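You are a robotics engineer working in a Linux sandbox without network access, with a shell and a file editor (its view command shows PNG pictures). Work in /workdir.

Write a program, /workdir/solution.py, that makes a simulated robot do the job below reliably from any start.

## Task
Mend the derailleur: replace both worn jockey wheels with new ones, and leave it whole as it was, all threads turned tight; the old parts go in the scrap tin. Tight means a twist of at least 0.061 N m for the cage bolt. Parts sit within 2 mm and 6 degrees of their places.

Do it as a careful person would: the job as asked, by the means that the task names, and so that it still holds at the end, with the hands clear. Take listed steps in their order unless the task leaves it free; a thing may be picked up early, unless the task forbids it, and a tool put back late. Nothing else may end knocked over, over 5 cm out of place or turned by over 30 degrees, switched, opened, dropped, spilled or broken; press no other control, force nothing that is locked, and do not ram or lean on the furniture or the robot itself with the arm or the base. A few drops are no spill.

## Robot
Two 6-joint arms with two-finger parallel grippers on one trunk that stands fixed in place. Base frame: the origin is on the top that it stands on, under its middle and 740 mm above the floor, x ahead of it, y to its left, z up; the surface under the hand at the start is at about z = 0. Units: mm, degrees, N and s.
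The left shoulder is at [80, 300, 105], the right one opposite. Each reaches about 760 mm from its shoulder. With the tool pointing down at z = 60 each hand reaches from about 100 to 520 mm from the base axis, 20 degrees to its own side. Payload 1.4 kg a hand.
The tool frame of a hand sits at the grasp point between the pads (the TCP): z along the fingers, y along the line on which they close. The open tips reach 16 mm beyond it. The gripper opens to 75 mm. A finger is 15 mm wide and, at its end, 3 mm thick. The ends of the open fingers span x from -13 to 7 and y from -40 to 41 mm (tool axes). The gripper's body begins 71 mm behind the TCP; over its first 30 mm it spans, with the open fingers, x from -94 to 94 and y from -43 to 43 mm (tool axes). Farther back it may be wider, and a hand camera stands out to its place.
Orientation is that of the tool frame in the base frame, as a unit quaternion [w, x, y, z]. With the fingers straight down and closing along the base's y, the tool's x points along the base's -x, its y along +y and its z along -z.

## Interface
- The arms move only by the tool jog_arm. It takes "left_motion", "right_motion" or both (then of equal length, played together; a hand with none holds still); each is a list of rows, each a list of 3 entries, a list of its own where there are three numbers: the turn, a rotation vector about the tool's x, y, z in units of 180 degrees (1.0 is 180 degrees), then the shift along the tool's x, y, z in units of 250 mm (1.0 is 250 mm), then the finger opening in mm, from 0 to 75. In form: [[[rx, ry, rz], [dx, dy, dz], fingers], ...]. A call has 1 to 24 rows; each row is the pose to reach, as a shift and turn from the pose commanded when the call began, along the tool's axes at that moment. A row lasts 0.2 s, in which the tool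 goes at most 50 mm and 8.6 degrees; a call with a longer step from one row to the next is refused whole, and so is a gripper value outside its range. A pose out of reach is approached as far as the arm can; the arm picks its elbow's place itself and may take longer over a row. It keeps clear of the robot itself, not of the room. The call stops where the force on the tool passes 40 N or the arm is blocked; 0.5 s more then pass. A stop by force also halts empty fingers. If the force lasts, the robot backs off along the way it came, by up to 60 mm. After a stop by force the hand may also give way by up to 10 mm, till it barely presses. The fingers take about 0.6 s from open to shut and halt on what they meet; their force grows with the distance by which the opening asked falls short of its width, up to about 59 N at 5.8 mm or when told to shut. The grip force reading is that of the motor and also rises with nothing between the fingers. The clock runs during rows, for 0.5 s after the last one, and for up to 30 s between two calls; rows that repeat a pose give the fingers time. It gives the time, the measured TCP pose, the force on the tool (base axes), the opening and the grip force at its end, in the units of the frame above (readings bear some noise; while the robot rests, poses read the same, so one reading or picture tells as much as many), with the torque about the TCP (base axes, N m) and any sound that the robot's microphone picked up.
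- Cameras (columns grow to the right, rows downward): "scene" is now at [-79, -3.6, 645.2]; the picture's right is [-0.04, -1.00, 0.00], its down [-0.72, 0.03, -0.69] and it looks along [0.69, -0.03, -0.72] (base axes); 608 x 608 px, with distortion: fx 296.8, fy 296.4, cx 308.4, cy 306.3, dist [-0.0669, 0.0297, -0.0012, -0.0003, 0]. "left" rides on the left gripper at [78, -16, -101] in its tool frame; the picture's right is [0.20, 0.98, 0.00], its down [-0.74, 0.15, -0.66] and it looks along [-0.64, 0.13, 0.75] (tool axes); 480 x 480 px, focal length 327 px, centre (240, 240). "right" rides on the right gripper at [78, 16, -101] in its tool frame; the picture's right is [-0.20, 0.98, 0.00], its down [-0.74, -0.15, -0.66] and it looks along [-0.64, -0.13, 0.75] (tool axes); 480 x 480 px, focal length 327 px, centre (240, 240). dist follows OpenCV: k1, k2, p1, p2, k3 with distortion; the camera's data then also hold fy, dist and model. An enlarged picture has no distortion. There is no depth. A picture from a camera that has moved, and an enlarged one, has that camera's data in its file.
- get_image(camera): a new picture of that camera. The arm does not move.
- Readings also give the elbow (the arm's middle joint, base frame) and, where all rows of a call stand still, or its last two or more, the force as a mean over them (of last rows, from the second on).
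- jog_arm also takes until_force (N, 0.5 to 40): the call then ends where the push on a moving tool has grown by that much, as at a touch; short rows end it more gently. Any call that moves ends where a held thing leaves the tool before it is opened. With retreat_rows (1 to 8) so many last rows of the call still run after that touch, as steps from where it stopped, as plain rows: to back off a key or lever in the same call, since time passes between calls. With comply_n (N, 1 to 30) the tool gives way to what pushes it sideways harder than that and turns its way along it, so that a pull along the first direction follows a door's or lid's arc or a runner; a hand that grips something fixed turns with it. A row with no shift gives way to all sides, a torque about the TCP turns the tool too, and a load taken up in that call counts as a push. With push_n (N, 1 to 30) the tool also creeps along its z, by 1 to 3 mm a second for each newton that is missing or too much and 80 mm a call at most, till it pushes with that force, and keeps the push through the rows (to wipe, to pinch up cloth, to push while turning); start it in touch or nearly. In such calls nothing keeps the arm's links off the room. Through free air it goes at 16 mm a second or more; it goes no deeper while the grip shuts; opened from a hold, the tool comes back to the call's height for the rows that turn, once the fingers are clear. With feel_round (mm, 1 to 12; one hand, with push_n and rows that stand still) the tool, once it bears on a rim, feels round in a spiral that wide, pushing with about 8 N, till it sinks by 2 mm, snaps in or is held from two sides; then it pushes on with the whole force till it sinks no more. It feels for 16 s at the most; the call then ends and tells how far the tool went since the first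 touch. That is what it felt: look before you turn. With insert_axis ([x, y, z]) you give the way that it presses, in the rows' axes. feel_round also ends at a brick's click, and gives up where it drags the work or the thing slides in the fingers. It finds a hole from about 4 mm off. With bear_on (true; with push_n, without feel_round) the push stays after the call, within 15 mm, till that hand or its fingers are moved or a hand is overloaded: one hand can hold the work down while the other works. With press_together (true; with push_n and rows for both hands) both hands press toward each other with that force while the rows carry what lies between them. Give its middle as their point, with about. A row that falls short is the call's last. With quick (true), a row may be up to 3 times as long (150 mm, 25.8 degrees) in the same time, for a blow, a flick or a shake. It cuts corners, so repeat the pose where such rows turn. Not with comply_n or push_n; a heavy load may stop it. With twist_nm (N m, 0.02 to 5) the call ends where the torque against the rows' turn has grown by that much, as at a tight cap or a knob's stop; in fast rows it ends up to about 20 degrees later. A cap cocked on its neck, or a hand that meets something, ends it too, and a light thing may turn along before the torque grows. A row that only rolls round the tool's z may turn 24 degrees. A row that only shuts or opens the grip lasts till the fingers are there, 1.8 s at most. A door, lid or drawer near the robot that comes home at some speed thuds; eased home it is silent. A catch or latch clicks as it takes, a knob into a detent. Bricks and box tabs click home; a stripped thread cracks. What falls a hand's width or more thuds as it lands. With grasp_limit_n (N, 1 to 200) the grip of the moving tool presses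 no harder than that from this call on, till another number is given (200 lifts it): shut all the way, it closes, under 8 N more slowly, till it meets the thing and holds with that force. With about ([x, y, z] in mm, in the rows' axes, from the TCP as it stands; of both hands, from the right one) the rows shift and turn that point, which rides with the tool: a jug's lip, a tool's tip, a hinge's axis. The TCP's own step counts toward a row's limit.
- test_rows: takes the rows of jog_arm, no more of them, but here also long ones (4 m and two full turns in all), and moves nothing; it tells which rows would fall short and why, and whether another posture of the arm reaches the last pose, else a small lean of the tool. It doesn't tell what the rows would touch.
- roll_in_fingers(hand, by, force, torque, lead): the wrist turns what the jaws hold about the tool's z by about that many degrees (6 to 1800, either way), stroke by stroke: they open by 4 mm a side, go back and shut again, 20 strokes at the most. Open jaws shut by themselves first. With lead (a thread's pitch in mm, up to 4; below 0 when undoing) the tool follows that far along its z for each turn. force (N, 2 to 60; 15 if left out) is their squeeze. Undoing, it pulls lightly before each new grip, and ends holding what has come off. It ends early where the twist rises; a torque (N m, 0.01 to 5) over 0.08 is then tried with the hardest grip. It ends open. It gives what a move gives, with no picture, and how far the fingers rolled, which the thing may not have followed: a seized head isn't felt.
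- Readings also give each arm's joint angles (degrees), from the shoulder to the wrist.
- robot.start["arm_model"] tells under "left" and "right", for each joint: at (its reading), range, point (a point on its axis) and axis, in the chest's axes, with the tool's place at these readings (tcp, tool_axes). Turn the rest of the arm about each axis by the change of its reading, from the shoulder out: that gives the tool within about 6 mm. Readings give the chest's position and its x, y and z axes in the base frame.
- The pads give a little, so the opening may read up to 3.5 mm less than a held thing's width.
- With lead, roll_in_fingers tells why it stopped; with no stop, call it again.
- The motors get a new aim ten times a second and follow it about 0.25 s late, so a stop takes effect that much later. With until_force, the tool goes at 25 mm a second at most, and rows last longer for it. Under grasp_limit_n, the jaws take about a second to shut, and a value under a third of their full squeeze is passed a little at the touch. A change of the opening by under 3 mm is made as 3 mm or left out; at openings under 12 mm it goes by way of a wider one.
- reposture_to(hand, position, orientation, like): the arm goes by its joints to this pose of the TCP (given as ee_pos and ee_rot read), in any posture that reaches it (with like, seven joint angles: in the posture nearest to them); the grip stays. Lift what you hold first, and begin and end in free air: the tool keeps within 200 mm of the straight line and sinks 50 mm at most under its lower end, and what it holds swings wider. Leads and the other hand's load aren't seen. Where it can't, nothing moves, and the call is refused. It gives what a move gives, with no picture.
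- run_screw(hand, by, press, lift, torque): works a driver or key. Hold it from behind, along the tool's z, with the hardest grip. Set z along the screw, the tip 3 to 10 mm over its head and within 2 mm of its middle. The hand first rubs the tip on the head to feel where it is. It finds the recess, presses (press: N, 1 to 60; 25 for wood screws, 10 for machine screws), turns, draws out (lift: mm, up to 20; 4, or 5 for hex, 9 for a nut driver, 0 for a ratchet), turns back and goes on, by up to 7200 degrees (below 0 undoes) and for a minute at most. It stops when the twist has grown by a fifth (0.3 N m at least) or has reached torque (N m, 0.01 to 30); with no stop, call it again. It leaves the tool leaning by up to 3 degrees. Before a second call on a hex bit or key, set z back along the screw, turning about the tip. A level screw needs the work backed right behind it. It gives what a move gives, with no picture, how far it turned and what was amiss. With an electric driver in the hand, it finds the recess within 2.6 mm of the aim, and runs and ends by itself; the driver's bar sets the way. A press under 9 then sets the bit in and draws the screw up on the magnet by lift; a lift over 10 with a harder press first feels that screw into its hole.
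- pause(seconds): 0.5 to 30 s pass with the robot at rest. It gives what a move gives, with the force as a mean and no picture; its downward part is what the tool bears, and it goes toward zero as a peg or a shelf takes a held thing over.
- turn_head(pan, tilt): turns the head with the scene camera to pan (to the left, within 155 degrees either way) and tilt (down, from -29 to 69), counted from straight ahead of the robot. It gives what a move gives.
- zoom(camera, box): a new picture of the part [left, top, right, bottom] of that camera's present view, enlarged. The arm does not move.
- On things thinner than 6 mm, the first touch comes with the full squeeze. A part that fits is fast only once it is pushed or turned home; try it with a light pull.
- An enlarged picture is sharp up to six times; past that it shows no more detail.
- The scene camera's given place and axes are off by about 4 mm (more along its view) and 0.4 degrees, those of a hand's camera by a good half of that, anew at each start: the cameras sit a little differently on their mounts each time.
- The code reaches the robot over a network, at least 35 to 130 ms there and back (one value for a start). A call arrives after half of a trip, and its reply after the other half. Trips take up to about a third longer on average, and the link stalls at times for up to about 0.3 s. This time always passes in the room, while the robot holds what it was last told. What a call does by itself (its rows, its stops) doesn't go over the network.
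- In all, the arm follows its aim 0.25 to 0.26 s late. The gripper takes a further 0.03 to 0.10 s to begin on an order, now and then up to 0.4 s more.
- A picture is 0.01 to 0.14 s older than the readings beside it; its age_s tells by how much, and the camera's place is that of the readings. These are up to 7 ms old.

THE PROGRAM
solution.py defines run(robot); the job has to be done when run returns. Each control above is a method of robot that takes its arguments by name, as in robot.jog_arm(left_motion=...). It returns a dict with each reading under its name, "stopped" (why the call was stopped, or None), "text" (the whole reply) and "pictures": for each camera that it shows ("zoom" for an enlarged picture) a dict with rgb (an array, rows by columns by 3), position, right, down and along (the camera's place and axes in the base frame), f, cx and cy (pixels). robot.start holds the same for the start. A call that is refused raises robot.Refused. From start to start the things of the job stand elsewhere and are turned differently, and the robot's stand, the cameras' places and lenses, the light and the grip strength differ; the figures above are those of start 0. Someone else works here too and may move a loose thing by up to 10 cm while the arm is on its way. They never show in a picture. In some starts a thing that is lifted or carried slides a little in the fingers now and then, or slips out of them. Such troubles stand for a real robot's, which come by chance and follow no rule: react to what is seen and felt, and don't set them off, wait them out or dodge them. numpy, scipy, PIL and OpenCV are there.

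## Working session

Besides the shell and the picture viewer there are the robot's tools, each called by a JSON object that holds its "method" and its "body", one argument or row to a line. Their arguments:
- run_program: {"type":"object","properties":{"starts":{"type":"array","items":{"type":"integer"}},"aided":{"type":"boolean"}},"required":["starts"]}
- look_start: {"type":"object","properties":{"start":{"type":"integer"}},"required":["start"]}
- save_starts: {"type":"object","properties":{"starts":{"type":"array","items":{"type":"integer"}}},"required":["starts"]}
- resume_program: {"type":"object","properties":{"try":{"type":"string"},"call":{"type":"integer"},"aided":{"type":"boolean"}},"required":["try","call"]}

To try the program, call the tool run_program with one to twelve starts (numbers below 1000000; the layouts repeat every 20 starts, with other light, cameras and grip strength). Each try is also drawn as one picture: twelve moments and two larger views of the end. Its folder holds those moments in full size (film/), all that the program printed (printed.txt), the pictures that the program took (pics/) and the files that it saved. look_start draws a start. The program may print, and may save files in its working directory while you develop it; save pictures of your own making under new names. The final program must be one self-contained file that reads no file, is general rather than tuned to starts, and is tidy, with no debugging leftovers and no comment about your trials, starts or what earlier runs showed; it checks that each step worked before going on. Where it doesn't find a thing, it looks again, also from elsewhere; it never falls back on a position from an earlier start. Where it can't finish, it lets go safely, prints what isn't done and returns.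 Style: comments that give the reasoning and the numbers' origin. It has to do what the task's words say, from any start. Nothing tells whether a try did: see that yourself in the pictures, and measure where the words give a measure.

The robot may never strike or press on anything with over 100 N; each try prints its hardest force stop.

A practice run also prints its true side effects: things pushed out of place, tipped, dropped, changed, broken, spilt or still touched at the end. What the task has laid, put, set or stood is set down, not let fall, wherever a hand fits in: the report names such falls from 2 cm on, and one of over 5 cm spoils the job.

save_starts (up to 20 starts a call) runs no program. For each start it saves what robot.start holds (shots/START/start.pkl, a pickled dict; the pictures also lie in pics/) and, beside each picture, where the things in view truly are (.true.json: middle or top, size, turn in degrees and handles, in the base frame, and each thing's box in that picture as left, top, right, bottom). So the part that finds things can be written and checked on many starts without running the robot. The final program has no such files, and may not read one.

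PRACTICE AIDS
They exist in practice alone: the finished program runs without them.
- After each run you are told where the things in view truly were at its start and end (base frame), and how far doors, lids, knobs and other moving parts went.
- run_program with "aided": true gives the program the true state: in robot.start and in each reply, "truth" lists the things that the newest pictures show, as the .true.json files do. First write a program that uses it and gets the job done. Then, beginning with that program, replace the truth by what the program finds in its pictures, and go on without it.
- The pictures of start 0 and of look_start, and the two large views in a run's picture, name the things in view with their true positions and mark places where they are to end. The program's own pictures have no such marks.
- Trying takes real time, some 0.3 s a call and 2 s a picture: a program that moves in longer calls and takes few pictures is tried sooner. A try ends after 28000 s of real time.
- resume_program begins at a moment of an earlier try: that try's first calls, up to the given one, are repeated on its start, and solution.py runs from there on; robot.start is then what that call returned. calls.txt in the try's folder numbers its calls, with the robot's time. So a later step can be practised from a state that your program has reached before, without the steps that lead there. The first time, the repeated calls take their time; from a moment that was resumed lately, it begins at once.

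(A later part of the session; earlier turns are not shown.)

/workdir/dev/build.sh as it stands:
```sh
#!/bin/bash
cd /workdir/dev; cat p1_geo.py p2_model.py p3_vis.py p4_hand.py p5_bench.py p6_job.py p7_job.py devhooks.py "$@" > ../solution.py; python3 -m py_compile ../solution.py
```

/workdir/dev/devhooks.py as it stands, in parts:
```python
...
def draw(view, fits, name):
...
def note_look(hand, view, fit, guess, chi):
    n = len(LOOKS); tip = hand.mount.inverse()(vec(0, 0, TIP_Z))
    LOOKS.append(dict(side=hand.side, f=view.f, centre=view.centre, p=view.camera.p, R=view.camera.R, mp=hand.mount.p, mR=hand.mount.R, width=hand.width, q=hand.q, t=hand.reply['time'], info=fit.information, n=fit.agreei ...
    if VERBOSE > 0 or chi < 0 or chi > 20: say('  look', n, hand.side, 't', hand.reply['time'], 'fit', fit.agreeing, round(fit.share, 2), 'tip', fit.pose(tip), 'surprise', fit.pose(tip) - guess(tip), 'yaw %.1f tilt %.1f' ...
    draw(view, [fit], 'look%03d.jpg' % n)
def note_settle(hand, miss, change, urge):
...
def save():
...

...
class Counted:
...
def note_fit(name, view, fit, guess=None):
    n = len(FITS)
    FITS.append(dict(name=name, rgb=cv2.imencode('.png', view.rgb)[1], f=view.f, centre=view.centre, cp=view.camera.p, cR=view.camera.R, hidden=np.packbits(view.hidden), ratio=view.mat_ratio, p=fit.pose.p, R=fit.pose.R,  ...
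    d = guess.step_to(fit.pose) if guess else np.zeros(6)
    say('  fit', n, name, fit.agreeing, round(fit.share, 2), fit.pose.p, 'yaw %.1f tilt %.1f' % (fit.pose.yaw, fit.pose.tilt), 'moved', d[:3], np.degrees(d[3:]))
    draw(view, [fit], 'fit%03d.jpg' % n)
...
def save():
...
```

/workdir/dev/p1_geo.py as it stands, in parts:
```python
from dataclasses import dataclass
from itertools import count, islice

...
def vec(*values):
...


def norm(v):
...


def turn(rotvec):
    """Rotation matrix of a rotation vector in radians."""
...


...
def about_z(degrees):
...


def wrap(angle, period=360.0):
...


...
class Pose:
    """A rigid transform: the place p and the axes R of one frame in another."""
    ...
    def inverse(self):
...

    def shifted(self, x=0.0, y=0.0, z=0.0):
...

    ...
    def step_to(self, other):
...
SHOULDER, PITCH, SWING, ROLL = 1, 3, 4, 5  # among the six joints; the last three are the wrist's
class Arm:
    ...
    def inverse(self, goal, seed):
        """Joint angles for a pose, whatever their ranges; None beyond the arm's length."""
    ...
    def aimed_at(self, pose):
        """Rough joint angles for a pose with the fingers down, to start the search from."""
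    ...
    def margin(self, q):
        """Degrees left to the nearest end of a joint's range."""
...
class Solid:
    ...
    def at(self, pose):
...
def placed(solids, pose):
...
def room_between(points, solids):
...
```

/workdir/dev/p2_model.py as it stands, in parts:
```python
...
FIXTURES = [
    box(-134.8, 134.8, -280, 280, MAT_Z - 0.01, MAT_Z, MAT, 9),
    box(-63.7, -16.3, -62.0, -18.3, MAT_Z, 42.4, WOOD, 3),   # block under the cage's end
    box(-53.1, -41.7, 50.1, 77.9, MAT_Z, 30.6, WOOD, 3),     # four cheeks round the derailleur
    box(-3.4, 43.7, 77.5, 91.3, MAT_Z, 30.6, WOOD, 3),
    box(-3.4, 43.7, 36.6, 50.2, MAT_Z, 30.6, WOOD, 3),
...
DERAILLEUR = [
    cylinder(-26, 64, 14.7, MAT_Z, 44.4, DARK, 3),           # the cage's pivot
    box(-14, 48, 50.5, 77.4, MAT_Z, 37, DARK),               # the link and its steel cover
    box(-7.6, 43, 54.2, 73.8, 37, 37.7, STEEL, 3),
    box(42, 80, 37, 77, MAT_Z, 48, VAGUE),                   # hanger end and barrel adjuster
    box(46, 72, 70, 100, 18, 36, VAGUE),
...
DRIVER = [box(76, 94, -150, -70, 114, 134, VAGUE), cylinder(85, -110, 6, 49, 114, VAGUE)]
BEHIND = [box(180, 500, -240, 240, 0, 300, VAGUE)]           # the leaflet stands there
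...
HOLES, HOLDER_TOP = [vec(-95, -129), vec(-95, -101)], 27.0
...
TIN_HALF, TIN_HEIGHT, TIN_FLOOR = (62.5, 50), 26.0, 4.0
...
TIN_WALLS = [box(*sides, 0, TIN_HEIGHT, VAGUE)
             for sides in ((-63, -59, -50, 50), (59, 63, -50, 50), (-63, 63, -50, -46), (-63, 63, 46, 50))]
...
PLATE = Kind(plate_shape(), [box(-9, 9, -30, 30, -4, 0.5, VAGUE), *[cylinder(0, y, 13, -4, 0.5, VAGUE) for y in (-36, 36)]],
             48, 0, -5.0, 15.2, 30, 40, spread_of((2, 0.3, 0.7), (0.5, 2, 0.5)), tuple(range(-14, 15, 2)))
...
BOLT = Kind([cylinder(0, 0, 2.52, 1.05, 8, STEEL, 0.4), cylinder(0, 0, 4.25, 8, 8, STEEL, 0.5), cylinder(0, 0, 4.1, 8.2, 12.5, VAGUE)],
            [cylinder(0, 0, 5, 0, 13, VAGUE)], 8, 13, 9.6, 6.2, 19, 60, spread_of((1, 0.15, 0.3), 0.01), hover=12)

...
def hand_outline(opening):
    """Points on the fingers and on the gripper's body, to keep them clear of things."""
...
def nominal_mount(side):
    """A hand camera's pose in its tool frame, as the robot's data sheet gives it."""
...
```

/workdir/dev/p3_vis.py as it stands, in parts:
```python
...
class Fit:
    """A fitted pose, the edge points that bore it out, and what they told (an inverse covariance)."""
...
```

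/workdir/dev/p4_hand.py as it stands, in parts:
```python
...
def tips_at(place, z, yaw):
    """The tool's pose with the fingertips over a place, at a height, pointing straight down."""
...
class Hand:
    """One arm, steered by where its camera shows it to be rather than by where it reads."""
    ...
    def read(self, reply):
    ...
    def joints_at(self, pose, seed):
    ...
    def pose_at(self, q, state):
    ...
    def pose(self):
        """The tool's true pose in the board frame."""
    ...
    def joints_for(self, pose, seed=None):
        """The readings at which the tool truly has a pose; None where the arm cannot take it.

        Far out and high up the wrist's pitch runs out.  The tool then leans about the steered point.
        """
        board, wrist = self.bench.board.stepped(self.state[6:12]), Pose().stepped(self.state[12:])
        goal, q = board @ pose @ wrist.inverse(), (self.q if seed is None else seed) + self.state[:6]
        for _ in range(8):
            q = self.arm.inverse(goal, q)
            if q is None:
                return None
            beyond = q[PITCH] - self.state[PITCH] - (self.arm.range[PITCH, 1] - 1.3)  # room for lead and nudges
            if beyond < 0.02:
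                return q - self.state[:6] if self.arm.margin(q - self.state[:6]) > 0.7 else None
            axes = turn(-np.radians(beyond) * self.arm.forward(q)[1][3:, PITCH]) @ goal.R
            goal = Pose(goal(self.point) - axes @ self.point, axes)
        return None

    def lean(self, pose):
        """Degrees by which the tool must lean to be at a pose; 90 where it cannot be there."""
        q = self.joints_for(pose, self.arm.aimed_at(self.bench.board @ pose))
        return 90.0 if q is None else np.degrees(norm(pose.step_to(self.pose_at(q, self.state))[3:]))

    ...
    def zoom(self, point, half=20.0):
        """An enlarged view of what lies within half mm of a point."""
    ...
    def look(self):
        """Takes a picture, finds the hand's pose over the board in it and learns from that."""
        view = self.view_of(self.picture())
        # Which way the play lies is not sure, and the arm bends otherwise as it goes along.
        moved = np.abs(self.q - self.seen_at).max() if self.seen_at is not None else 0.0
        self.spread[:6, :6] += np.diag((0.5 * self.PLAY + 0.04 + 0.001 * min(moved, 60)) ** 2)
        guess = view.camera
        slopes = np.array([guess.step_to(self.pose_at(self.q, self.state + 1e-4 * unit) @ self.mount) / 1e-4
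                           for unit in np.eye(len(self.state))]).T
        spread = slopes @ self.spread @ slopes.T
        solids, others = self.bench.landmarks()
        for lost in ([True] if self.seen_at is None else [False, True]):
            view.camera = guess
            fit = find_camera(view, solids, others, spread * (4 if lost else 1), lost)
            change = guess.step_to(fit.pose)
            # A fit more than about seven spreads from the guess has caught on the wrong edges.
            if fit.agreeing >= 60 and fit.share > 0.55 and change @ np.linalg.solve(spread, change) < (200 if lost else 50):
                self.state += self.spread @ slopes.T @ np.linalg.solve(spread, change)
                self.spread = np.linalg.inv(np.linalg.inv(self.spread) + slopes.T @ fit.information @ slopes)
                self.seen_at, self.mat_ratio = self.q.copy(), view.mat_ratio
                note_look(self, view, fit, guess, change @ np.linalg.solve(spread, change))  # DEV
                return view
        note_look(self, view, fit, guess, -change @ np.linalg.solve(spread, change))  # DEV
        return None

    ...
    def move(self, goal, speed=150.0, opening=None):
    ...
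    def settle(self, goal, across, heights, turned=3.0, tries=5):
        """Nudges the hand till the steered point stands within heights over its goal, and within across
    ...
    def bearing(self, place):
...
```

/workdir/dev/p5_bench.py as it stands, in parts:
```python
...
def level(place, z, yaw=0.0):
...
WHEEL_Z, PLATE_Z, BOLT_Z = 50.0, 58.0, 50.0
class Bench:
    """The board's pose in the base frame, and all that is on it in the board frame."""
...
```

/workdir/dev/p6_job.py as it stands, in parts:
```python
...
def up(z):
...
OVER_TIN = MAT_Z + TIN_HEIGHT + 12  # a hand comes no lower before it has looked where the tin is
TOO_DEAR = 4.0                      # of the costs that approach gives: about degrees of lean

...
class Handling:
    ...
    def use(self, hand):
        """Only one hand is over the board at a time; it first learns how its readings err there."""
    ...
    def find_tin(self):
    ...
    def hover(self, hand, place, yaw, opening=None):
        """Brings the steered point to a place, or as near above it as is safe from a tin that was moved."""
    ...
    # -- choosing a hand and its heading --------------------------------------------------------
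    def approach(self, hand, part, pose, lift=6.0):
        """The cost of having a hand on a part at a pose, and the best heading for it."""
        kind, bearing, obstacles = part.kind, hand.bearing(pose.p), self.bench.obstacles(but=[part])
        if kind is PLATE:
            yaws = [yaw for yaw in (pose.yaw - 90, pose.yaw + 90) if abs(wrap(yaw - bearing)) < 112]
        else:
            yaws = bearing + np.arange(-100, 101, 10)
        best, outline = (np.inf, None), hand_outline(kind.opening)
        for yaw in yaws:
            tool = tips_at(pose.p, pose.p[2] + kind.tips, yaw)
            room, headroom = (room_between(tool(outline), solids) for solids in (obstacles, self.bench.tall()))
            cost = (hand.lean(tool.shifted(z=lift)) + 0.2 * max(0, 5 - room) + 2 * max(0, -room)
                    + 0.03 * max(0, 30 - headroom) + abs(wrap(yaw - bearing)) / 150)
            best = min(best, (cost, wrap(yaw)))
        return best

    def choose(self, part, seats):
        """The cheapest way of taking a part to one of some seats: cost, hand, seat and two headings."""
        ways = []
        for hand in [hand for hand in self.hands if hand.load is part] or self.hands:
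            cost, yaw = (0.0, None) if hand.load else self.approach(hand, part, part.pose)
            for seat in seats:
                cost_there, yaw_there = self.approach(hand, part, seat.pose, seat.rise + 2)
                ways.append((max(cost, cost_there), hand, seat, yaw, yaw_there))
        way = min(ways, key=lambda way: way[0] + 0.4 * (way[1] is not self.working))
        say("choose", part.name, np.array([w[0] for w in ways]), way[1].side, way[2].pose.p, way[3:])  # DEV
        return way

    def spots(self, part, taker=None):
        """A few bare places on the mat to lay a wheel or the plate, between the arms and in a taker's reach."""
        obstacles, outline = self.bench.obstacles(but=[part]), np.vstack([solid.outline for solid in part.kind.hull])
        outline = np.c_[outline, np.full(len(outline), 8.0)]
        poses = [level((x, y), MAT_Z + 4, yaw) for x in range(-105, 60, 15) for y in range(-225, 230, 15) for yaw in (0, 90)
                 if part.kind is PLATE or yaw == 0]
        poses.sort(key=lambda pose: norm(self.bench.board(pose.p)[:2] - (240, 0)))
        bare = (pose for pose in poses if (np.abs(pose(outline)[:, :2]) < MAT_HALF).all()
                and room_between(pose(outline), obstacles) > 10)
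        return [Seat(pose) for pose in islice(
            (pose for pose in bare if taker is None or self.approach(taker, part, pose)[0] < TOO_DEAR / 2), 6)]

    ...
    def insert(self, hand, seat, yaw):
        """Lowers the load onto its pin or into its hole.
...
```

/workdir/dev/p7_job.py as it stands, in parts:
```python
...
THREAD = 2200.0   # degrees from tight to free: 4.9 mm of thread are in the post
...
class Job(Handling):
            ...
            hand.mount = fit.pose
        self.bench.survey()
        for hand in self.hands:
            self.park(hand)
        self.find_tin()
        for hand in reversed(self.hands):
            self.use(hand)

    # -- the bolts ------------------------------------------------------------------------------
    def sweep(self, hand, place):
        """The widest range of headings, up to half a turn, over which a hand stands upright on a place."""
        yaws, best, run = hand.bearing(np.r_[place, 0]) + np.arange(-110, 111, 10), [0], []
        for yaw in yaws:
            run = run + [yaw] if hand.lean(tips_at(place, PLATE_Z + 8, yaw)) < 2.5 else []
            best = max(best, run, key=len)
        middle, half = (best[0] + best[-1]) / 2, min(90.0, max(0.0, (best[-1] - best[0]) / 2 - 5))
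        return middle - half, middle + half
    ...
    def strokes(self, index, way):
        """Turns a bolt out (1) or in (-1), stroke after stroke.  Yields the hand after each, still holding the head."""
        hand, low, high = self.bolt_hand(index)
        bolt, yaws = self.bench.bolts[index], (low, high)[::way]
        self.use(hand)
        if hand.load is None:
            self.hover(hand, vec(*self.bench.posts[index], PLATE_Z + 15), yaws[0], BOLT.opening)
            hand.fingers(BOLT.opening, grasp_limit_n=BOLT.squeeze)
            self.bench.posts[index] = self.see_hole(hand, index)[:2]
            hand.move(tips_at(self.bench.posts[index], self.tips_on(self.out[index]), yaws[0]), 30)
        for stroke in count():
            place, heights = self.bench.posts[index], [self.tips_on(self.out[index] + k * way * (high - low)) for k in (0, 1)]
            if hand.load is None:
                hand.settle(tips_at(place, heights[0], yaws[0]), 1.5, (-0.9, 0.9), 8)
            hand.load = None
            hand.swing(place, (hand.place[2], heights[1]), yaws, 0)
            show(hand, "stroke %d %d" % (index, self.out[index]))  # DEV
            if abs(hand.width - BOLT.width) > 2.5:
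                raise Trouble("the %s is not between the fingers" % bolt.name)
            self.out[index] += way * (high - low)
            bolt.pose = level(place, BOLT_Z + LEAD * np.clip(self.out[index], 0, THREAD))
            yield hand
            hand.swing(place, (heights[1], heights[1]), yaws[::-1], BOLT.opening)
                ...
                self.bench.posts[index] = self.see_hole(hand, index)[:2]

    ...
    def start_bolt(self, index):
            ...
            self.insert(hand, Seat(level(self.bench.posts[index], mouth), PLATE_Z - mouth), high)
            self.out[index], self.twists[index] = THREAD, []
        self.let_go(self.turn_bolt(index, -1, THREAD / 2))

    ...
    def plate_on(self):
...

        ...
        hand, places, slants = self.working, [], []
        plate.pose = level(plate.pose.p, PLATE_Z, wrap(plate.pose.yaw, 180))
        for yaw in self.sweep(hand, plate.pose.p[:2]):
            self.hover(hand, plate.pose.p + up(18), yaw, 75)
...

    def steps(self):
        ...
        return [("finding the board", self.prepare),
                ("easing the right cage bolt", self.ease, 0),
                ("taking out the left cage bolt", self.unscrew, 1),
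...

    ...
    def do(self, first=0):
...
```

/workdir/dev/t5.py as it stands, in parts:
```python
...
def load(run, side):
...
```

```bash
cd /workdir/dev; python3 - <<'EOF'
s=open('p1_geo.py').read().replace("from dataclasses import dataclass\nfrom itertools import count, islice","import itertools\nfrom dataclasses import dataclass"); open('p1_geo.py','w').write(s)
s=open('p6_job.py').read().replace("in islice(","in itertools.islice("); open('p6_job.py','w').write(s)
s=open('p7_job.py').read().replace("in count():","in itertools.count():"); open('p7_job.py','w').write(s)
s=open('p2_model.py').read().replace("8, 13, 9.6, 6.2, 19, 60,","8, 13, 9.6, 6.2, 19, 200,"); open('p2_model.py','w').write(s)
s=open('p4_hand.py').read()
s=s.replace("""            if fit.agreeing >= 60 and fit.share > 0.55 and change @ np.linalg.solve(spread, change) < (200 if lost else 50):""",
"""            if (fit.agreeing >= (60 if lost else 25) and fit.share > 0.55
                    and change @ np.linalg.solve(spread, change) < (200 if lost else 50)):""")
open('p4_hand.py','w').write(s)
s=open('devhooks.py').read()
s=s.replace("LOOKS.append(dict(side=hand.side,","LOOKS.append(dict(rgb=cv2.imencode('.jpg', view.rgb, [cv2.IMWRITE_JPEG_QUALITY, 97])[1], side=hand.side,")
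s=s.replace("    draw(view, [fit], 'look%03d.jpg' % n)","    if chi < 0 or chi > 20: draw(view, [fit], 'look%03d.jpg' % n)")
s=s.replace("rgb=cv2.imencode('.png', view.rgb)[1], f=view.f","rgb=cv2.imencode('.jpg', view.rgb, [cv2.IMWRITE_JPEG_QUALITY, 97])[1], f=view.f")
s+='''
def snapshot(job):
    r = job.robot.zoom(camera='scene', box=[150, 200, 470, 520])
    say('   snapshot', [(o['name'], o.get('centre'), o.get('yaw'), o.get('tilt')) for o in r.get('truth', [])])
    if job.working: job.robot.get_image(camera=job.working.side)
'''
open('devhooks.py','w').write(s)
EOF
cat > full.py <<'EOF'
def run(robot):
    robot = Counted(robot)
    try: Job(robot).do()
    finally: save()
EOF
cat > mock.py <<'EOF'
"""Dry run of the whole logic on ideal kinematics, with the vision stubbed out; checks clearances."""
import sys, os, pickle, json, time, tempfile
os.chdir(tempfile.mkdtemp())
src=''.join(open('/workdir/dev/'+f).read() for f in 'p1_geo.py p2_model.py p3_vis.py p4_hand.py p5_bench.py p6_job.py p7_job.py devhooks.py'.split())
exec(compile(src,'sol','exec'))
LOG=[]
def say(*a): LOG.append(' '.join(str(x) for x in a))
def nothing(*a,**k): pass
note_look=note_fit=check=checkpoint=snapshot=note_send=nothing
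class Refused(Exception): pass
class Mock:
    Refused=Refused
    def __init__(s,n):
        s.start=pickle.load(open(f'/workdir/shots/{n}/start.pkl','rb')); s.r={k:v for k,v in s.start.items()}; s.r['stopped']=None; s.r['text']=''
        T=json.load(open(f'/workdir/shots/{n}/pics/000_scene.true.json'))['things']
        s.board=Pose([*next(t for t in T if 'board' in t['name'])['centre'][:2],0])
        t=next(t for t in T if 'tin' in t['name'] and 'centre' in t and 'goal' not in t['name']); s.tin=level(s.board.inverse()(t['centre']),9,t['yaw']+90); s.worst={}
    def jog_arm(s,**k):
        side='left' if 'left_motion' in k else 'right'; h=next(h for h in s.job.hands if h.side==side); rows=k[side+'_motion']; assert len(rows)<=24
        last=Pose(); q=h.q; lim=3 if k.get('quick') else 1
        for rot,sh,w in rows:
            p=Pose(np.array(sh)*250,turn(np.array(rot)*np.pi)); st=last.step_to(p); last=p
            assert norm(st[:3])<=50*lim and np.degrees(norm(st[3:]))<=8.6*lim, st
            c=h.command@p; q=h.joints_at(c,q); s.r['time']+=.2
            if h.arm.margin(q)<0: say('  !! joint range',q)
            t=h.pose_at(q,h.state); out=t(hand_outline(max(w,h.width) if w else h.width)[::3])
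            for name,sol in (('tall',DRIVER+BEHIND),('tin',placed(TIN_WALLS,s.tin)),('fix',FIXTURES[1:]+DERAILLEUR)):
                d=room_between(out,sol)
                if d<s.worst.get(name,(99,))[0]: s.worst[name]=(round(d,1),s.step)
        s.r['time']+=.5
        if w==0:
            tip=t(vec(0,0,15)); part=h.load or min(s.job.bench.parts,key=lambda p:norm(p.pose.p+up(p.kind.tips)-tip)); w=part.kind.width
        x,y,z,ww=Rotation.from_matrix(c.R).as_quat(); qq=np.insert(q,2,0)
        s.r.update({side+'_ee_pos':c.p,side+'_ee_rot':[ww,x,y,z],side+'_joint angles':qq,side+'_width':w,side+'_wrist_torque':[0,0,.1*(s.job.out[s.idx]<0)]})
        return dict(s.r)
def go(n):
    global find_mount, find_part
    m=Mock(n); job=m.job=Job(m); B=job.bench; m.step=''; m.idx=0; del LOG[:]
    Hand.TRAIL=Hand.PLAY=np.zeros(6)
    for h in job.hands: h.trail=Hand.TRAIL
    class V:
        def __init__(s,h): s.camera=h.pose@h.mount
    def look(h): h.seen_at=h.q.copy(); return V(h)
    Hand.look=look; Hand.zoom=lambda h,*a,**k:V(h)
    find_mount=lambda pic,side,w: Fit(nominal_mount(side),100,100)
    find_part=lambda v,shape,guess,*a,**k: Fit(guess,100,100)
    def survey(b): b.board=m.board; return 1
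    def see_tin(b,v): b.tin=m.tin; return True
    Bench.survey=survey; Bench.see_tin=see_tin
    att=job.attempt
    def attempt(step,*a):
        m.step=step.__name__+str(a); m.idx=a[0] if a else 0
        if step.__name__=='plate_off' and hasattr(m,'moved'): m.tin=m.moved
        return att(step,*a)
    job.attempt=attempt
    if 'HOOK' in globals(): HOOK(m,job)
    t=time.time(); job.do()
    print('== layout',n,'board',m.board.p,'tin',m.tin.p,m.tin.yaw,'robot time %.0f cpu %.0f'%(m.r['time'],time.time()-t),m.worst)
    for l in LOG:
        if l.startswith(('choose','TROUBLE','  !!')) and len(sys.argv)<4 or l.startswith(('TROUBLE','  !!')) or l.startswith('bolt hand') and len(sys.argv)<3: print('  ',l[:200])
if __name__=='__main__':
    for n in sys.argv[1:]: go(int(n))
EOF
./build.sh full.py; python3 mock.py 0
```

```text
Stopped: the right hand cannot reach [-70. 145.  91.].  Not done: fitting the right new wheel; fitting the left new wheel; putting the cage plate back; starting the right cage bolt; starting the left cage bolt; tightening the left cage bolt; tightening the right cage bolt.
== layout 0 board [335. -55.   0.] tin [  45. -215.    9.] -0.0 robot time 432 cpu 18 {'tall': (10.0, 'fit_wheel(0,)'), 'tin': (5.4, 'scrap(1,)'), 'fix': (-0.5, 'unscrew(0,)')}
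   bolt hand [('right', array([ -3.86, -48.38, 131.62])), ('left', array([  90.35, -163.99, -133.99]))]
   bolt hand [('right', array([ -3.86, -39.93, 140.07])), ('left', array([  -2.69, -143.62,   36.38]))]
   choose left cage bolt [0.64] right [ -95. -101.   19.] (None, np.float64(38.624874174304296))
   bolt hand [('right', array([ -3.86, -48.38, 131.62])), ('left', array([  90.35, -163.99, -133.99]))]
   choose right cage bolt [0.64] right [ -95. -129.   19.] (None, np.float64(32.76255207314202))
   choose cage plate [ 0.9  90.48] right [ -84. -215.   24.] (90.0, 90.0)
   choose cage plate [ 0.9  90.48] right [ -84. -215.   24.] (90.0, 90.0)
   choose right worn wheel [ 0.34  0.55 90.67 90.87] right [  19. -215.   17.] (np.float64(81.62294889924283), np.float64(-4.194907194035977))
   choose right worn wheel [ 0.34  0.55 90.67 90.87] right [  19. -215.   17.] (np.float64(81.62294889924283), np.float64(-4.194907194035977))
   choose left worn wheel [ 0.55 90.87] right [  71. -215.   17.] (np.float64(50.07226325168759), np.float64(4.9375926276188125))
   choose left worn wheel [ 0.55 90.87] right [  71. -215.   17.] (np.float64(50.07226325168759), np.float64(4.9375926276188125))
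   choose right new wheel [0.27 0.81] right [-40. -36.  50.] (np.float64(62.254179545148475), np.float64(81.62294889924283))
   choose right new wheel [0.27 0.81] right [-40. -36.  50.] (np.float64(62.254179545148475), np.float64(81.62294889924283))
   TROUBLE the right hand cannot reach [-70. 145.  91.] [0, 0]
   choose right new wheel [0.27 0.81] right [-40. -36.  50.] (np.float64(62.254179545148475), np.float64(81.62294889924283))
   choose right new wheel [0.27 0.81] right [-40. -36.  50.] (np.float64(62.254179545148475), np.float64(81.62294889924283))
   TROUBLE the right hand cannot reach [-70. 145.  91.] [0, 0]
   choose right new wheel [0.27 0.81] right [-40. -36.  50.] (np.float64(62.254179545148475), np.float64(81.62294889924283))
   choose right new wheel [0.27 0.81] right [-40. -36.  50.] (np.float64(62.254179545148475), np.float64(81.62294889924283))
   TROUBLE the right hand cannot reach [-70. 145.  91.] [0, 0]
   choose right new wheel [0.27 0.81] right [-40. -36.  50.] (np.float64(62.254179545148475), np.float64(81.62294889924283))
   choose right new wheel [0.27 0.81] right [-40. -36.  50.] (np.float64(62.254179545148475), np.float64(81.62294889924283))
   TROUBLE the right hand cannot reach [-70. 145.  91.] [0, 0]
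```

```bash
cd /workdir/dev; cat > t23.py <<'EOF'
import sys; sys.argv=['x']
exec(open('/workdir/dev/mock.py').read())
m=Mock(0); job=Job(m); job.bench.board=m.board; h=job.hands[0]
print(h.arm.range, h.arm.points, h.arm.at)
for z in (20,40,60,76,90):
    p=tips_at((-70,145),z,62.25); s=h.arm.aimed_at(m.board@p)
    print(z, h.arm.inverse(m.board@p,s), h.joints_for(p,s), h.lean(p))
EOF
python3 t23.py
```

```text
[[-148.  173.]
 [ -88.  118.]
 [   2.  175.]
 [ -88.   88.]
 [   2.  178.]
 [-118.  118.]] [[  59.9 -299.9   64.1]
 [  79.9 -299.7  105. ]
 [ 196.6 -298.7  341.8]
 [ 448.2 -296.7  359.6]
 [ 486.  -296.4  284.7]
 [ 445.7 -296.5  250.3]] [ 0.47 26.25 73.48 81.6  89.67  0.44]
20 [62.25 53.68 46.95 79.38 90.01  0.  ] [62.25 53.68 46.95 79.38 90.01  0.  ] 0.00018010334218280735
40 [62.25 54.55 40.76 84.69 90.01  0.  ] [62.25 54.55 40.76 84.69 90.01  0.  ] 0.0004498730694326813
60 [62.25 56.88 31.74 91.39 90.01  0.  ] [62.25 47.14 49.03 79.15 90.01  0.  ] 4.6930262192771615
76 None None 90.0
90 None None 90.0
```

```bash
cd /workdir/dev; python3 - <<'EOF'
s=open('p4_hand.py').read()
old=s[s.index("        goal, q = board @ pose @ wrist.inverse(), (self.q"):s.index("    def lean(self")]
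new='''        goal, seed = board @ pose @ wrist.inverse(), (self.q if seed is None else seed) + self.state[:6]
        outward = -about_z(self.arm.bearing(goal.p)) @ self.arm.axes[PITCH]

        def leaning(degrees):
            axes = turn(np.radians(degrees) * outward) @ goal.R
            q = self.arm.inverse(Pose(goal(self.point) - axes @ self.point, axes), seed)
            within = q is not None and q[PITCH] - self.state[PITCH] < self.arm.range[PITCH, 1] - 1.3  # room for lead and nudges
            return q - self.state[:6] if within else None

        q, least, most = leaning(0), 0.0, 24.0
        if q is None:
            q = leaning(most)
            while q is not None and most - least > 0.1:
                halfway = leaning((least + most) / 2)
                q, least, most = (q, (least + most) / 2, most) if halfway is None else (halfway, least, (least + most) / 2)
        return q if q is not None and self.arm.margin(q) > 0.7 else None

'''
s=s.replace(old,new); open('p4_hand.py','w').write(s)
EOF
python3 t23.py | tail -5; (python3 mock.py 12 13 > /tmp/m1.txt; python3 mock.py 0 1 6 18 > /tmp/m3.txt) & python3 mock.py 14 6 > /tmp/m2.txt; wait; cat /tmp/m[123].txt | sed 's/np.float64//g' | uniq
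```

```text
20 [62.25 53.68 46.95 79.38 90.01  0.  ] [62.25 53.68 46.95 79.38 90.01  0.  ] 0.00018010334218280735
40 [62.25 54.55 40.76 84.69 90.01  0.  ] [62.25 54.55 40.76 84.69 90.01  0.  ] 0.0004498730694326813
60 [62.25 56.88 31.74 91.39 90.01  0.  ] [62.25 52.94 38.88 86.59 89.99 -0.  ] 1.5943264398638344
76 None [62.24 50.52 39.35 86.57 89.98 -0.01] 3.563014569628811
90 None [62.23 48.52 39.52 86.62 89.96 -0.01] 5.344243796351313
Stopped: the right cage bolt is not between the fingers.  Not done: starting the right cage bolt; starting the left cage bolt; tightening the left cage bolt; tightening the right cage bolt.
== layout 12 board [ 335. -105.    0.] tin [  45. -215.    9.] -0.0 robot time 682 cpu 45 {'tall': (12.5, 'fit_wheel(0,)'), 'tin': (6.4, 'scrap(1,)'), 'fix': (-0.5, 'unscrew(0,)')}
   choose left cage bolt [0.64] right [ -95. -101.   19.] (None, (27.54954797570099))
   choose right cage bolt [0.64] right [ -95. -129.   19.] (None, (20.10823973336437))
   choose cage plate [ 0.92 90.47] right [ -84. -215.   24.] (90.0, -90.0)
   choose right worn wheel [ 0.33  0.52 90.67 90.87] right [  19. -215.   17.] ((84.06538648566766), (-3.9110744360615115))
   choose left worn wheel [ 0.52 90.87] right [  71. -215.   17.] ((54.49580031730193), (-3.324717587521974))
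   choose right new wheel [0.33 4.17] right [-40. -36.  50.] ((58.90504143697339), (84.06538648566766))
   choose left new wheel [0.4 0.2] right [-40.  36.  50.] ((124.2442494849738), (54.49580031730193))
   choose cage plate [ 0.92 90.47] right [-40.   0.  58.] (-89.99972478406298, 90.0)
   TROUBLE the right cage bolt is not between the fingers [0, 0]
Stopped: the right cage bolt is not between the fingers.  Not done: starting the right cage bolt; starting the left cage bolt; tightening the left cage bolt; tightening the right cage bolt.
== layout 13 board [285. -55.   0.] tin [  -5. -127.    9.] -87.0 robot time 673 cpu 35 {'tall': (-4.7, 'prepare()'), 'tin': (8.3, 'scrap(0,)'), 'fix': (-0.5, 'unscrew(0,)')}
   choose left cage bolt [0.64] right [ -95. -101.   19.] (None, (47.863448542015874))
   choose right cage bolt [0.64] right [ -95. -129.   19.] (None, (41.67178569112326))
   choose cage plate [ 0.88 90.45] right [ -84. -215.   24.] (90.0, 90.0)
   choose right worn wheel [ 0.52  0.66  6.27 19.4 ] right [  -6.36 -101.04   17.  ] ((78.44319603654083), (93.31454957654387))
   choose left worn wheel [ 0.66 19.4 ] right [  -3.64 -152.96   17.  ] ((56.60760702720785), (92.52287239974993))
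   choose right new wheel [0.2  0.13] right [-40. -36.  50.] ((68.30257087754194), (78.44319603654083))
   choose left new wheel [0.67 0.13] left [-40.  36.  50.] ((-38.91120236697898), (-79.89110241195993))
   choose cage plate [ 0.88 90.45] right [-40.   0.  58.] (90.00000168975077, 90.0)
   TROUBLE the right cage bolt is not between the fingers [0, 0]
Stopped: the right cage bolt is not between the fingers.  Not done: starting the right cage bolt; starting the left cage bolt; tightening the left cage bolt; tightening the right cage bolt.
== layout 14 board [285. -55.   0.] tin [ -25. -134.    9.] -5.0 robot time 700 cpu 36 {'tall': (-4.2, 'prepare()'), 'tin': (0.1, 'unscrew(0,)'), 'fix': (-0.5, 'unscrew(0,)')}
   choose left cage bolt [1.43] left [ -95. -101.   19.] (None, (-174.07949438372577))
   choose right cage bolt [4.35] right [ -95. -129.   19.] (None, (1.6963486593348307))
   choose cage plate [ 0.88 90.45] right [ -84. -215.   24.] (90.0, 90.0)
   choose right worn wheel [ 0.32  2.14  2.56 17.3 ] right [ -50.9  -131.73   17.  ] ((78.456813658074), (-6.990761897654522))
   choose left worn wheel [ 3.35 17.3 ] right [   0.9  -136.27   17.  ] ((56.61698087177305), (125.67261344354222))
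   choose right new wheel [0.2  0.13] right [-40. -36.  50.] ((68.30761894863133), (78.456813658074))
   choose left new wheel [0.67 0.13] left [-40.  36.  50.] ((-38.888828490224796), (-79.88331108983809))
   choose cage plate [ 0.88 90.45] right [-40.   0.  58.] (90.00000193037073, 90.0)
   TROUBLE the right cage bolt is not between the fingers [0, 0]
Stopped: the right cage bolt is not between the fingers.  Not done: starting the right cage bolt; starting the left cage bolt; tightening the left cage bolt; tightening the right cage bolt.
== layout 6 board [335.  45.   0.] tin [  45. -215.    9.] -0.0 robot time 687 cpu 44 {'tall': (10.8, 'scrap(1,)'), 'tin': (7.3, 'scrap(0,)'), 'fix': (-0.5, 'unscrew(0,)')}
   choose left cage bolt [0.64] left [ -95. -101.   19.] (None, (-63.197314960527265))
   choose right cage bolt [0.64] left [ -95. -129.   19.] (None, (-64.90313012682346))
   choose cage plate [ 0.73 10.07] right [ -84. -215.   24.] (90.0, 90.0)
   choose right worn wheel [ 0.47  0.59 15.23 16.77] right [  19. -215.   17.] ((82.74917947321711), (-6.155191071917187))
   choose left worn wheel [ 0.59 16.77] right [  71. -215.   17.] ((98.33797749222919), (0.5832692883857362))
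   choose right new wheel [5.54 0.2 ] left [-40. -36.  50.] ((-28.250707054493176), (-81.09858014600654))
   choose left new wheel [22.14  0.27] left [-40.  36.  50.] ((-6.983868586604842), (-83.0068103437728))
   choose cage plate [ 0.73 10.35] right [-40.   0.  58.] (89.99999390358533, 90.0)
   TROUBLE the right cage bolt is not between the fingers [0, 0]
Stopped: the right cage bolt is not between the fingers.  Not done: starting the right cage bolt; starting the left cage bolt; tightening the left cage bolt; tightening the right cage bolt.
== layout 0 board [335. -55.   0.] tin [  45. -215.    9.] -0.0 robot time 683 cpu 29 {'tall': (10.0, 'fit_wheel(0,)'), 'tin': (5.4, 'scrap(1,)'), 'fix': (-0.5, 'unscrew(0,)')}
   TROUBLE the right cage bolt is not between the fingers [0, 0]
Stopped: the right cage bolt is not between the fingers.  Not done: starting the right cage bolt; starting the left cage bolt; tightening the left cage bolt; tightening the right cage bolt.
== layout 1 board [335.  -5.   0.] tin [  45. -215.    9.] -0.0 robot time 679 cpu 24 {'tall': (10.4, 'scrap(1,)'), 'tin': (6.6, 'scrap(1,)'), 'fix': (-0.5, 'unscrew(0,)')}
   TROUBLE the right cage bolt is not between the fingers [0, 0]
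Stopped: the right cage bolt is not between the fingers.  Not done: starting the right cage bolt; starting the left cage bolt; tightening the left cage bolt; tightening the right cage bolt.
== layout 6 board [335.  45.   0.] tin [  45. -215.    9.] -0.0 robot time 687 cpu 36 {'tall': (10.8, 'scrap(1,)'), 'tin': (7.3, 'scrap(0,)'), 'fix': (-0.5, 'unscrew(0,)')}
   TROUBLE the right cage bolt is not between the fingers [0, 0]
Stopped: the right cage bolt is not between the fingers.  Not done: starting the right cage bolt; starting the left cage bolt; tightening the left cage bolt; tightening the right cage bolt.
== layout 18 board [285.  -5.   0.] tin [  45. -215.    9.] -0.0 robot time 680 cpu 33 {'tall': (9.9, 'scrap(1,)'), 'tin': (5.3, 'scrap(1,)'), 'fix': (-0.5, 'unscrew(0,)')}
   TROUBLE the right cage bolt is not between the fingers [0, 0]
```

```bash
cd /workdir/dev; python3 - <<'EOF'
s=open('p6_job.py').read()
s=s.replace("ways.append((max(cost, cost_there), hand,","ways.append((cost + cost_there, hand,").replace("TOO_DEAR = 4.0 ","TOO_DEAR = 5.0 ")
open('p6_job.py','w').write(s)
s=open('p7_job.py').read()
s=s.replace("""            self.out[index], self.twists[index] = THREAD, []
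""","""            self.out[index], self.twists[index], bolt.pose = THREAD, [], level(self.bench.posts[index], mouth)
""")
s=s.replace('''    # -- the bolts ---''','''    def make_room(self):
        """Where the tin leaves no room for a finger beside the bolts' holder, it is pushed a little way off."""
        tin = self.bench.tin
        hole = min(tin.inverse()(np.c_[HOLES, (0, 0)])[:, :2], key=lambda hole: (np.abs(hole) - TIN_HALF).max())
        gap, axis = max((abs(hole[axis]) - TIN_HALF[axis], axis) for axis in (0, 1))
        if gap < 15:  # an open finger reaches 13 mm from the bolt
            outward = tin.R[:, axis] * np.sign(hole[axis])
            start = vec(*(tin.p + (TIN_HALF[axis] + 14) * outward)[:2], HOLDER_TOP + 3.5)
            square = tin.yaw + 90 * (1 - axis)  # the shut fingers push with the back of one of them
            hand, yaw = min(((hand, hand.bearing(start) + wrap(square - hand.bearing(start), 180)) for hand in self.hands),
                            key=lambda way: way[0].lean(way[0].at(start, way[1])))
            self.use(hand)
            self.hover(hand, start, yaw, 0)
            hand.move(hand.at(start, yaw), 30)
            hand.settle(hand.at(start, yaw), 2, (-1, 1))
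            hand.move(hand.at(start - (10 + 21 - gap) * outward, yaw), 15)  # 10 mm till it touches
            self.find_tin()

    # -- the bolts ---''')
s=s.replace('''                ("easing the right''','''                ("making room at the holder", self.make_room),
                ("easing the right''')
open('p7_job.py','w').write(s)
s=open('mock.py').read()
s=s.replace("    def see_tin(b,v): b.tin=m.tin; return True","    def see_tin(b,v):\n        if m.step.startswith('make_room'): m.tin=m.tin.shifted(x=15)\n        b.tin=m.tin; return True")
s=s.replace("if w==0:","if w==0 and not s.step.startswith('make'):")
open('mock.py','w').write(s)
EOF
python3 mock.py 12 > /tmp/m1.txt & python3 mock.py 14 > /tmp/m2.txt; wait; cat /tmp/m[12].txt | sed 's/np.float64//g' | uniq
```

```text
Both jockey wheels are replaced and both bolts are tight.
== layout 12 board [ 335. -105.    0.] tin [  45. -215.    9.] -0.0 robot time 847 cpu 59 {'tall': (12.5, 'fit_wheel(0,)'), 'tin': (6.4, 'scrap(1,)'), 'fix': (-0.5, 'unscrew(0,)')}
   bolt hand [('right', array([ -3.86, -55.93, 124.07])), ('left', array([14.18,  0.  ,  0.  ]))]
   bolt hand [('right', array([ -3.86, -45.5 , 134.5 ])), ('left', array([   4.34, -147.52,   32.48]))]
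   choose left cage bolt [0.64] right [ -95. -101.   19.] (None, (27.54954797570099))
   bolt hand [('right', array([ -3.86, -55.93, 124.07])), ('left', array([14.18,  0.  ,  0.  ]))]
   choose right cage bolt [0.64] right [ -95. -129.   19.] (None, (20.10823973336437))
   choose cage plate [ 1.26 95.74] right [ -84. -215.   24.] (90.0, -90.0)
   choose right worn wheel [ 0.6   0.85 94.28 94.48] right [  19. -215.   17.] ((84.06538648566766), (-3.9110744360615115))
   choose left worn wheel [ 0.59 91.  ] right [  71. -215.   17.] ((54.49580031730193), (-3.324717587521974))
   choose right new wheel [0.33 4.17] right [-40. -36.  50.] ((58.90504143697339), (84.06538648566766))
   choose left new wheel [0.47 0.2 ] right [-40.  36.  50.] ((124.2442494849738), (54.49580031730193))
   choose cage plate [ 1.26 95.55] right [-40.   0.  58.] (-89.99972478406298, 90.0)
   bolt hand [('right', array([ -3.86, -55.93, 124.07])), ('left', array([14.18,  0.  ,  0.  ]))]
   bolt hand [('right', array([ -3.86, -55.98, 124.02]))]
   bolt hand [('right', array([ -3.86, -45.5 , 134.5 ])), ('left', array([   4.34, -147.52,   32.48]))]
   bolt hand [('right', array([ -3.86, -45.51, 134.49]))]
   bolt hand [('right', array([ -3.86, -45.51, 134.49])), ('left', array([   4.34, -147.63,   32.37]))]
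   bolt hand [('right', array([ -3.86, -55.98, 124.02])), ('left', array([14.18,  0.  ,  0.  ]))]
Both jockey wheels are replaced and both bolts are tight.
== layout 14 board [285. -55.   0.] tin [ -10. -134.    9.] -5.0 robot time 853 cpu 53 {'tall': (-4.2, 'prepare()'), 'tin': (-1.2, 'make_room()'), 'fix': (-0.5, 'unscrew(0,)')}
   bolt hand [('right', array([ -3.86, -41.54, 138.46])), ('left', array([  -1.76, -154.67,   25.33]))]
   bolt hand [('right', array([ -3.86, -33.38, 146.62])), ('left', array([  -2.83, -149.88,   30.12]))]
   choose left cage bolt [0.64] right [ -95. -101.   19.] (None, (47.883263567144155))
   bolt hand [('right', array([ -3.86, -41.54, 138.46])), ('left', array([  -1.76, -154.67,   25.33]))]
   choose right cage bolt [0.64] right [ -95. -129.   19.] (None, (41.69634865933483))
   choose cage plate [ 1.13 90.64] right [ -84. -215.   24.] (90.0, 90.0)
   choose right worn wheel [ 0.78  2.64  4.17 18.75] right [ -35.9  -131.73   17.  ] ((78.456813658074), (0.8850188166974249))
   choose left worn wheel [ 3.55 18.75] right [  15.9  -136.27   17.  ] ((56.61698087177305), (124.26400853463565))
   choose right new wheel [0.2  0.13] right [-40. -36.  50.] ((68.30761894863133), (78.456813658074))
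   choose left new wheel [0.67 0.13] left [-40.  36.  50.] ((-38.888828490224796), (-79.88331108983809))
   choose cage plate [ 1.13 90.64] right [-40.   0.  58.] (90.0000019771382, 90.0)
   bolt hand [('right', array([ -3.86, -41.54, 138.46])), ('left', array([  -1.76, -154.67,   25.33]))]
   bolt hand [('right', array([ -3.86, -41.56, 138.44]))]
   bolt hand [('right', array([ -3.86, -33.38, 146.62])), ('left', array([  -2.83, -149.88,   30.12]))]
   bolt hand [('right', array([ -3.86, -33.38, 146.62]))]
   bolt hand [('right', array([ -3.86, -33.38, 146.62])), ('left', array([  -2.83, -150.01,   29.99]))]
   bolt hand [('right', array([ -3.86, -41.56, 138.44])), ('left', array([  -1.76, -154.78,   25.22]))]
```

```bash
cd /workdir/dev; python3 - <<'EOF'
s=open('p6_job.py').read()
s=s.replace('''    def approach(self, hand, part, pose, lift=6.0):
        """The cost of having a hand on a part at a pose, and the best heading for it."""
        kind, bearing, obstacles = part.kind, hand.bearing(pose.p), self.bench.obstacles(but=[part])
        if kind is PLATE:
            yaws = [yaw for yaw in (pose.yaw - 90, pose.yaw + 90) if abs(wrap(yaw - bearing)) < 112]
        else:
            yaws = bearing + np.arange(-100, 101, 10)
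        best, outline = (np.inf, None), hand_outline(kind.opening)
''','''    def approach(self, hand, part, pose, lift=6.0, sides=(-90, 90)):
        """The cost of having a hand on a part at a pose, and the best heading for it.  A round part is
        taken any way; the plate is taken across its bar, with the hand turned to one of two sides."""
        kind, bearing, obstacles = part.kind, hand.bearing(pose.p), self.bench.obstacles(but=[part])
        if kind is PLATE:
            yaws = [pose.yaw + side for side in sides if abs(wrap(pose.yaw + side - bearing)) < 112]
        else:
            yaws = bearing + np.arange(-100, 101, 10)
        best, outline = (np.inf, 0.0), hand_outline(kind.opening)
''')
old=s[s.index("            cost, yaw = (0.0, None) if hand.load"):s.index("        way = min(ways, key")]
new='''            sides = (-90, 90) if part.kind is PLATE else (0,)  # one side for both ends: it is not turned round
            if hand.load:
                sides = [wrap(hand.pose.yaw - (hand.pose @ hand.grip).yaw)]
            for side in sides:
                cost, yaw = (0.0, None) if hand.load else self.approach(hand, part, part.pose, sides=[side])
                for seat in seats:
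                    cost_there, yaw_there = self.approach(hand, part, seat.pose, seat.rise + 2, [side])
                    ways.append((cost + cost_there, hand, seat, yaw, yaw_there))
'''
s=s.replace(old,new); open('p6_job.py','w').write(s)
s=open('p7_job.py').read()
s=s.replace("        plate.pose = level(plate.pose.p, PLATE_Z, wrap(plate.pose.yaw, 180))\n","")
open('p7_job.py','w').write(s)
EOF
python3 mock.py 12 6 | sed 's/np.float64//g' | uniq | grep -v "bolt"; ./build.sh full.py
```

```text
== layout 12 board [ 335. -105.    0.] tin [  45. -215.    9.] -0.0 robot time 831 cpu 54 {'tall': (12.5, 'fit_wheel(0,)'), 'tin': (6.4, 'scrap(1,)'), 'fix': (-0.5, 'unscrew(0,)')}
   choose cage plate [  inf  1.34 95.74   inf] right [ -84. -215.   24.] (90.0, 90.0)
   choose right worn wheel [ 0.6   0.85 94.28 94.48] right [  19. -215.   17.] ((84.06538648566766), (-3.9110744360615115))
   choose left worn wheel [ 0.59 91.  ] right [  71. -215.   17.] ((54.49580031730193), (-3.324717587521974))
   choose right new wheel [0.33 4.17] right [-40. -36.  50.] ((58.90504143697339), (84.06538648566766))
   choose left new wheel [0.47 0.2 ] right [-40.  36.  50.] ((124.2442494849738), (54.49580031730193))
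   choose cage plate [  inf  1.34 95.55   inf] right [-40.   0.  58.] (89.99999734994446, 90.0)
== layout 6 board [335.  45.   0.] tin [  45. -215.    9.] -0.0 robot time 860 cpu 42 {'tall': (10.8, 'scrap(1,)'), 'tin': (7.3, 'scrap(0,)'), 'fix': (-0.5, 'unscrew(0,)')}
   choose cage plate [  inf  0.96 10.35   inf] right [ -84. -215.   24.] (90.0, 90.0)
   choose right worn wheel [ 0.67  0.79 15.43 16.97] right [  19. -215.   17.] ((82.74917947321711), (-6.155191071917187))
   choose left worn wheel [ 1.14 17.04] right [  71. -215.   17.] ((98.33797749222919), (0.5832692883857362))
   choose right new wheel [5.74 0.2 ] left [-40. -36.  50.] ((-28.250707054493176), (-81.09858014600654))
   choose left new wheel [23.07  0.27] left [-40.  36.  50.] ((-6.983868586604842), (-83.0068103437728))
   choose cage plate [  inf  0.96 10.64   inf] right [-40.   0.  58.] (89.99999390358533, 90.0)
```

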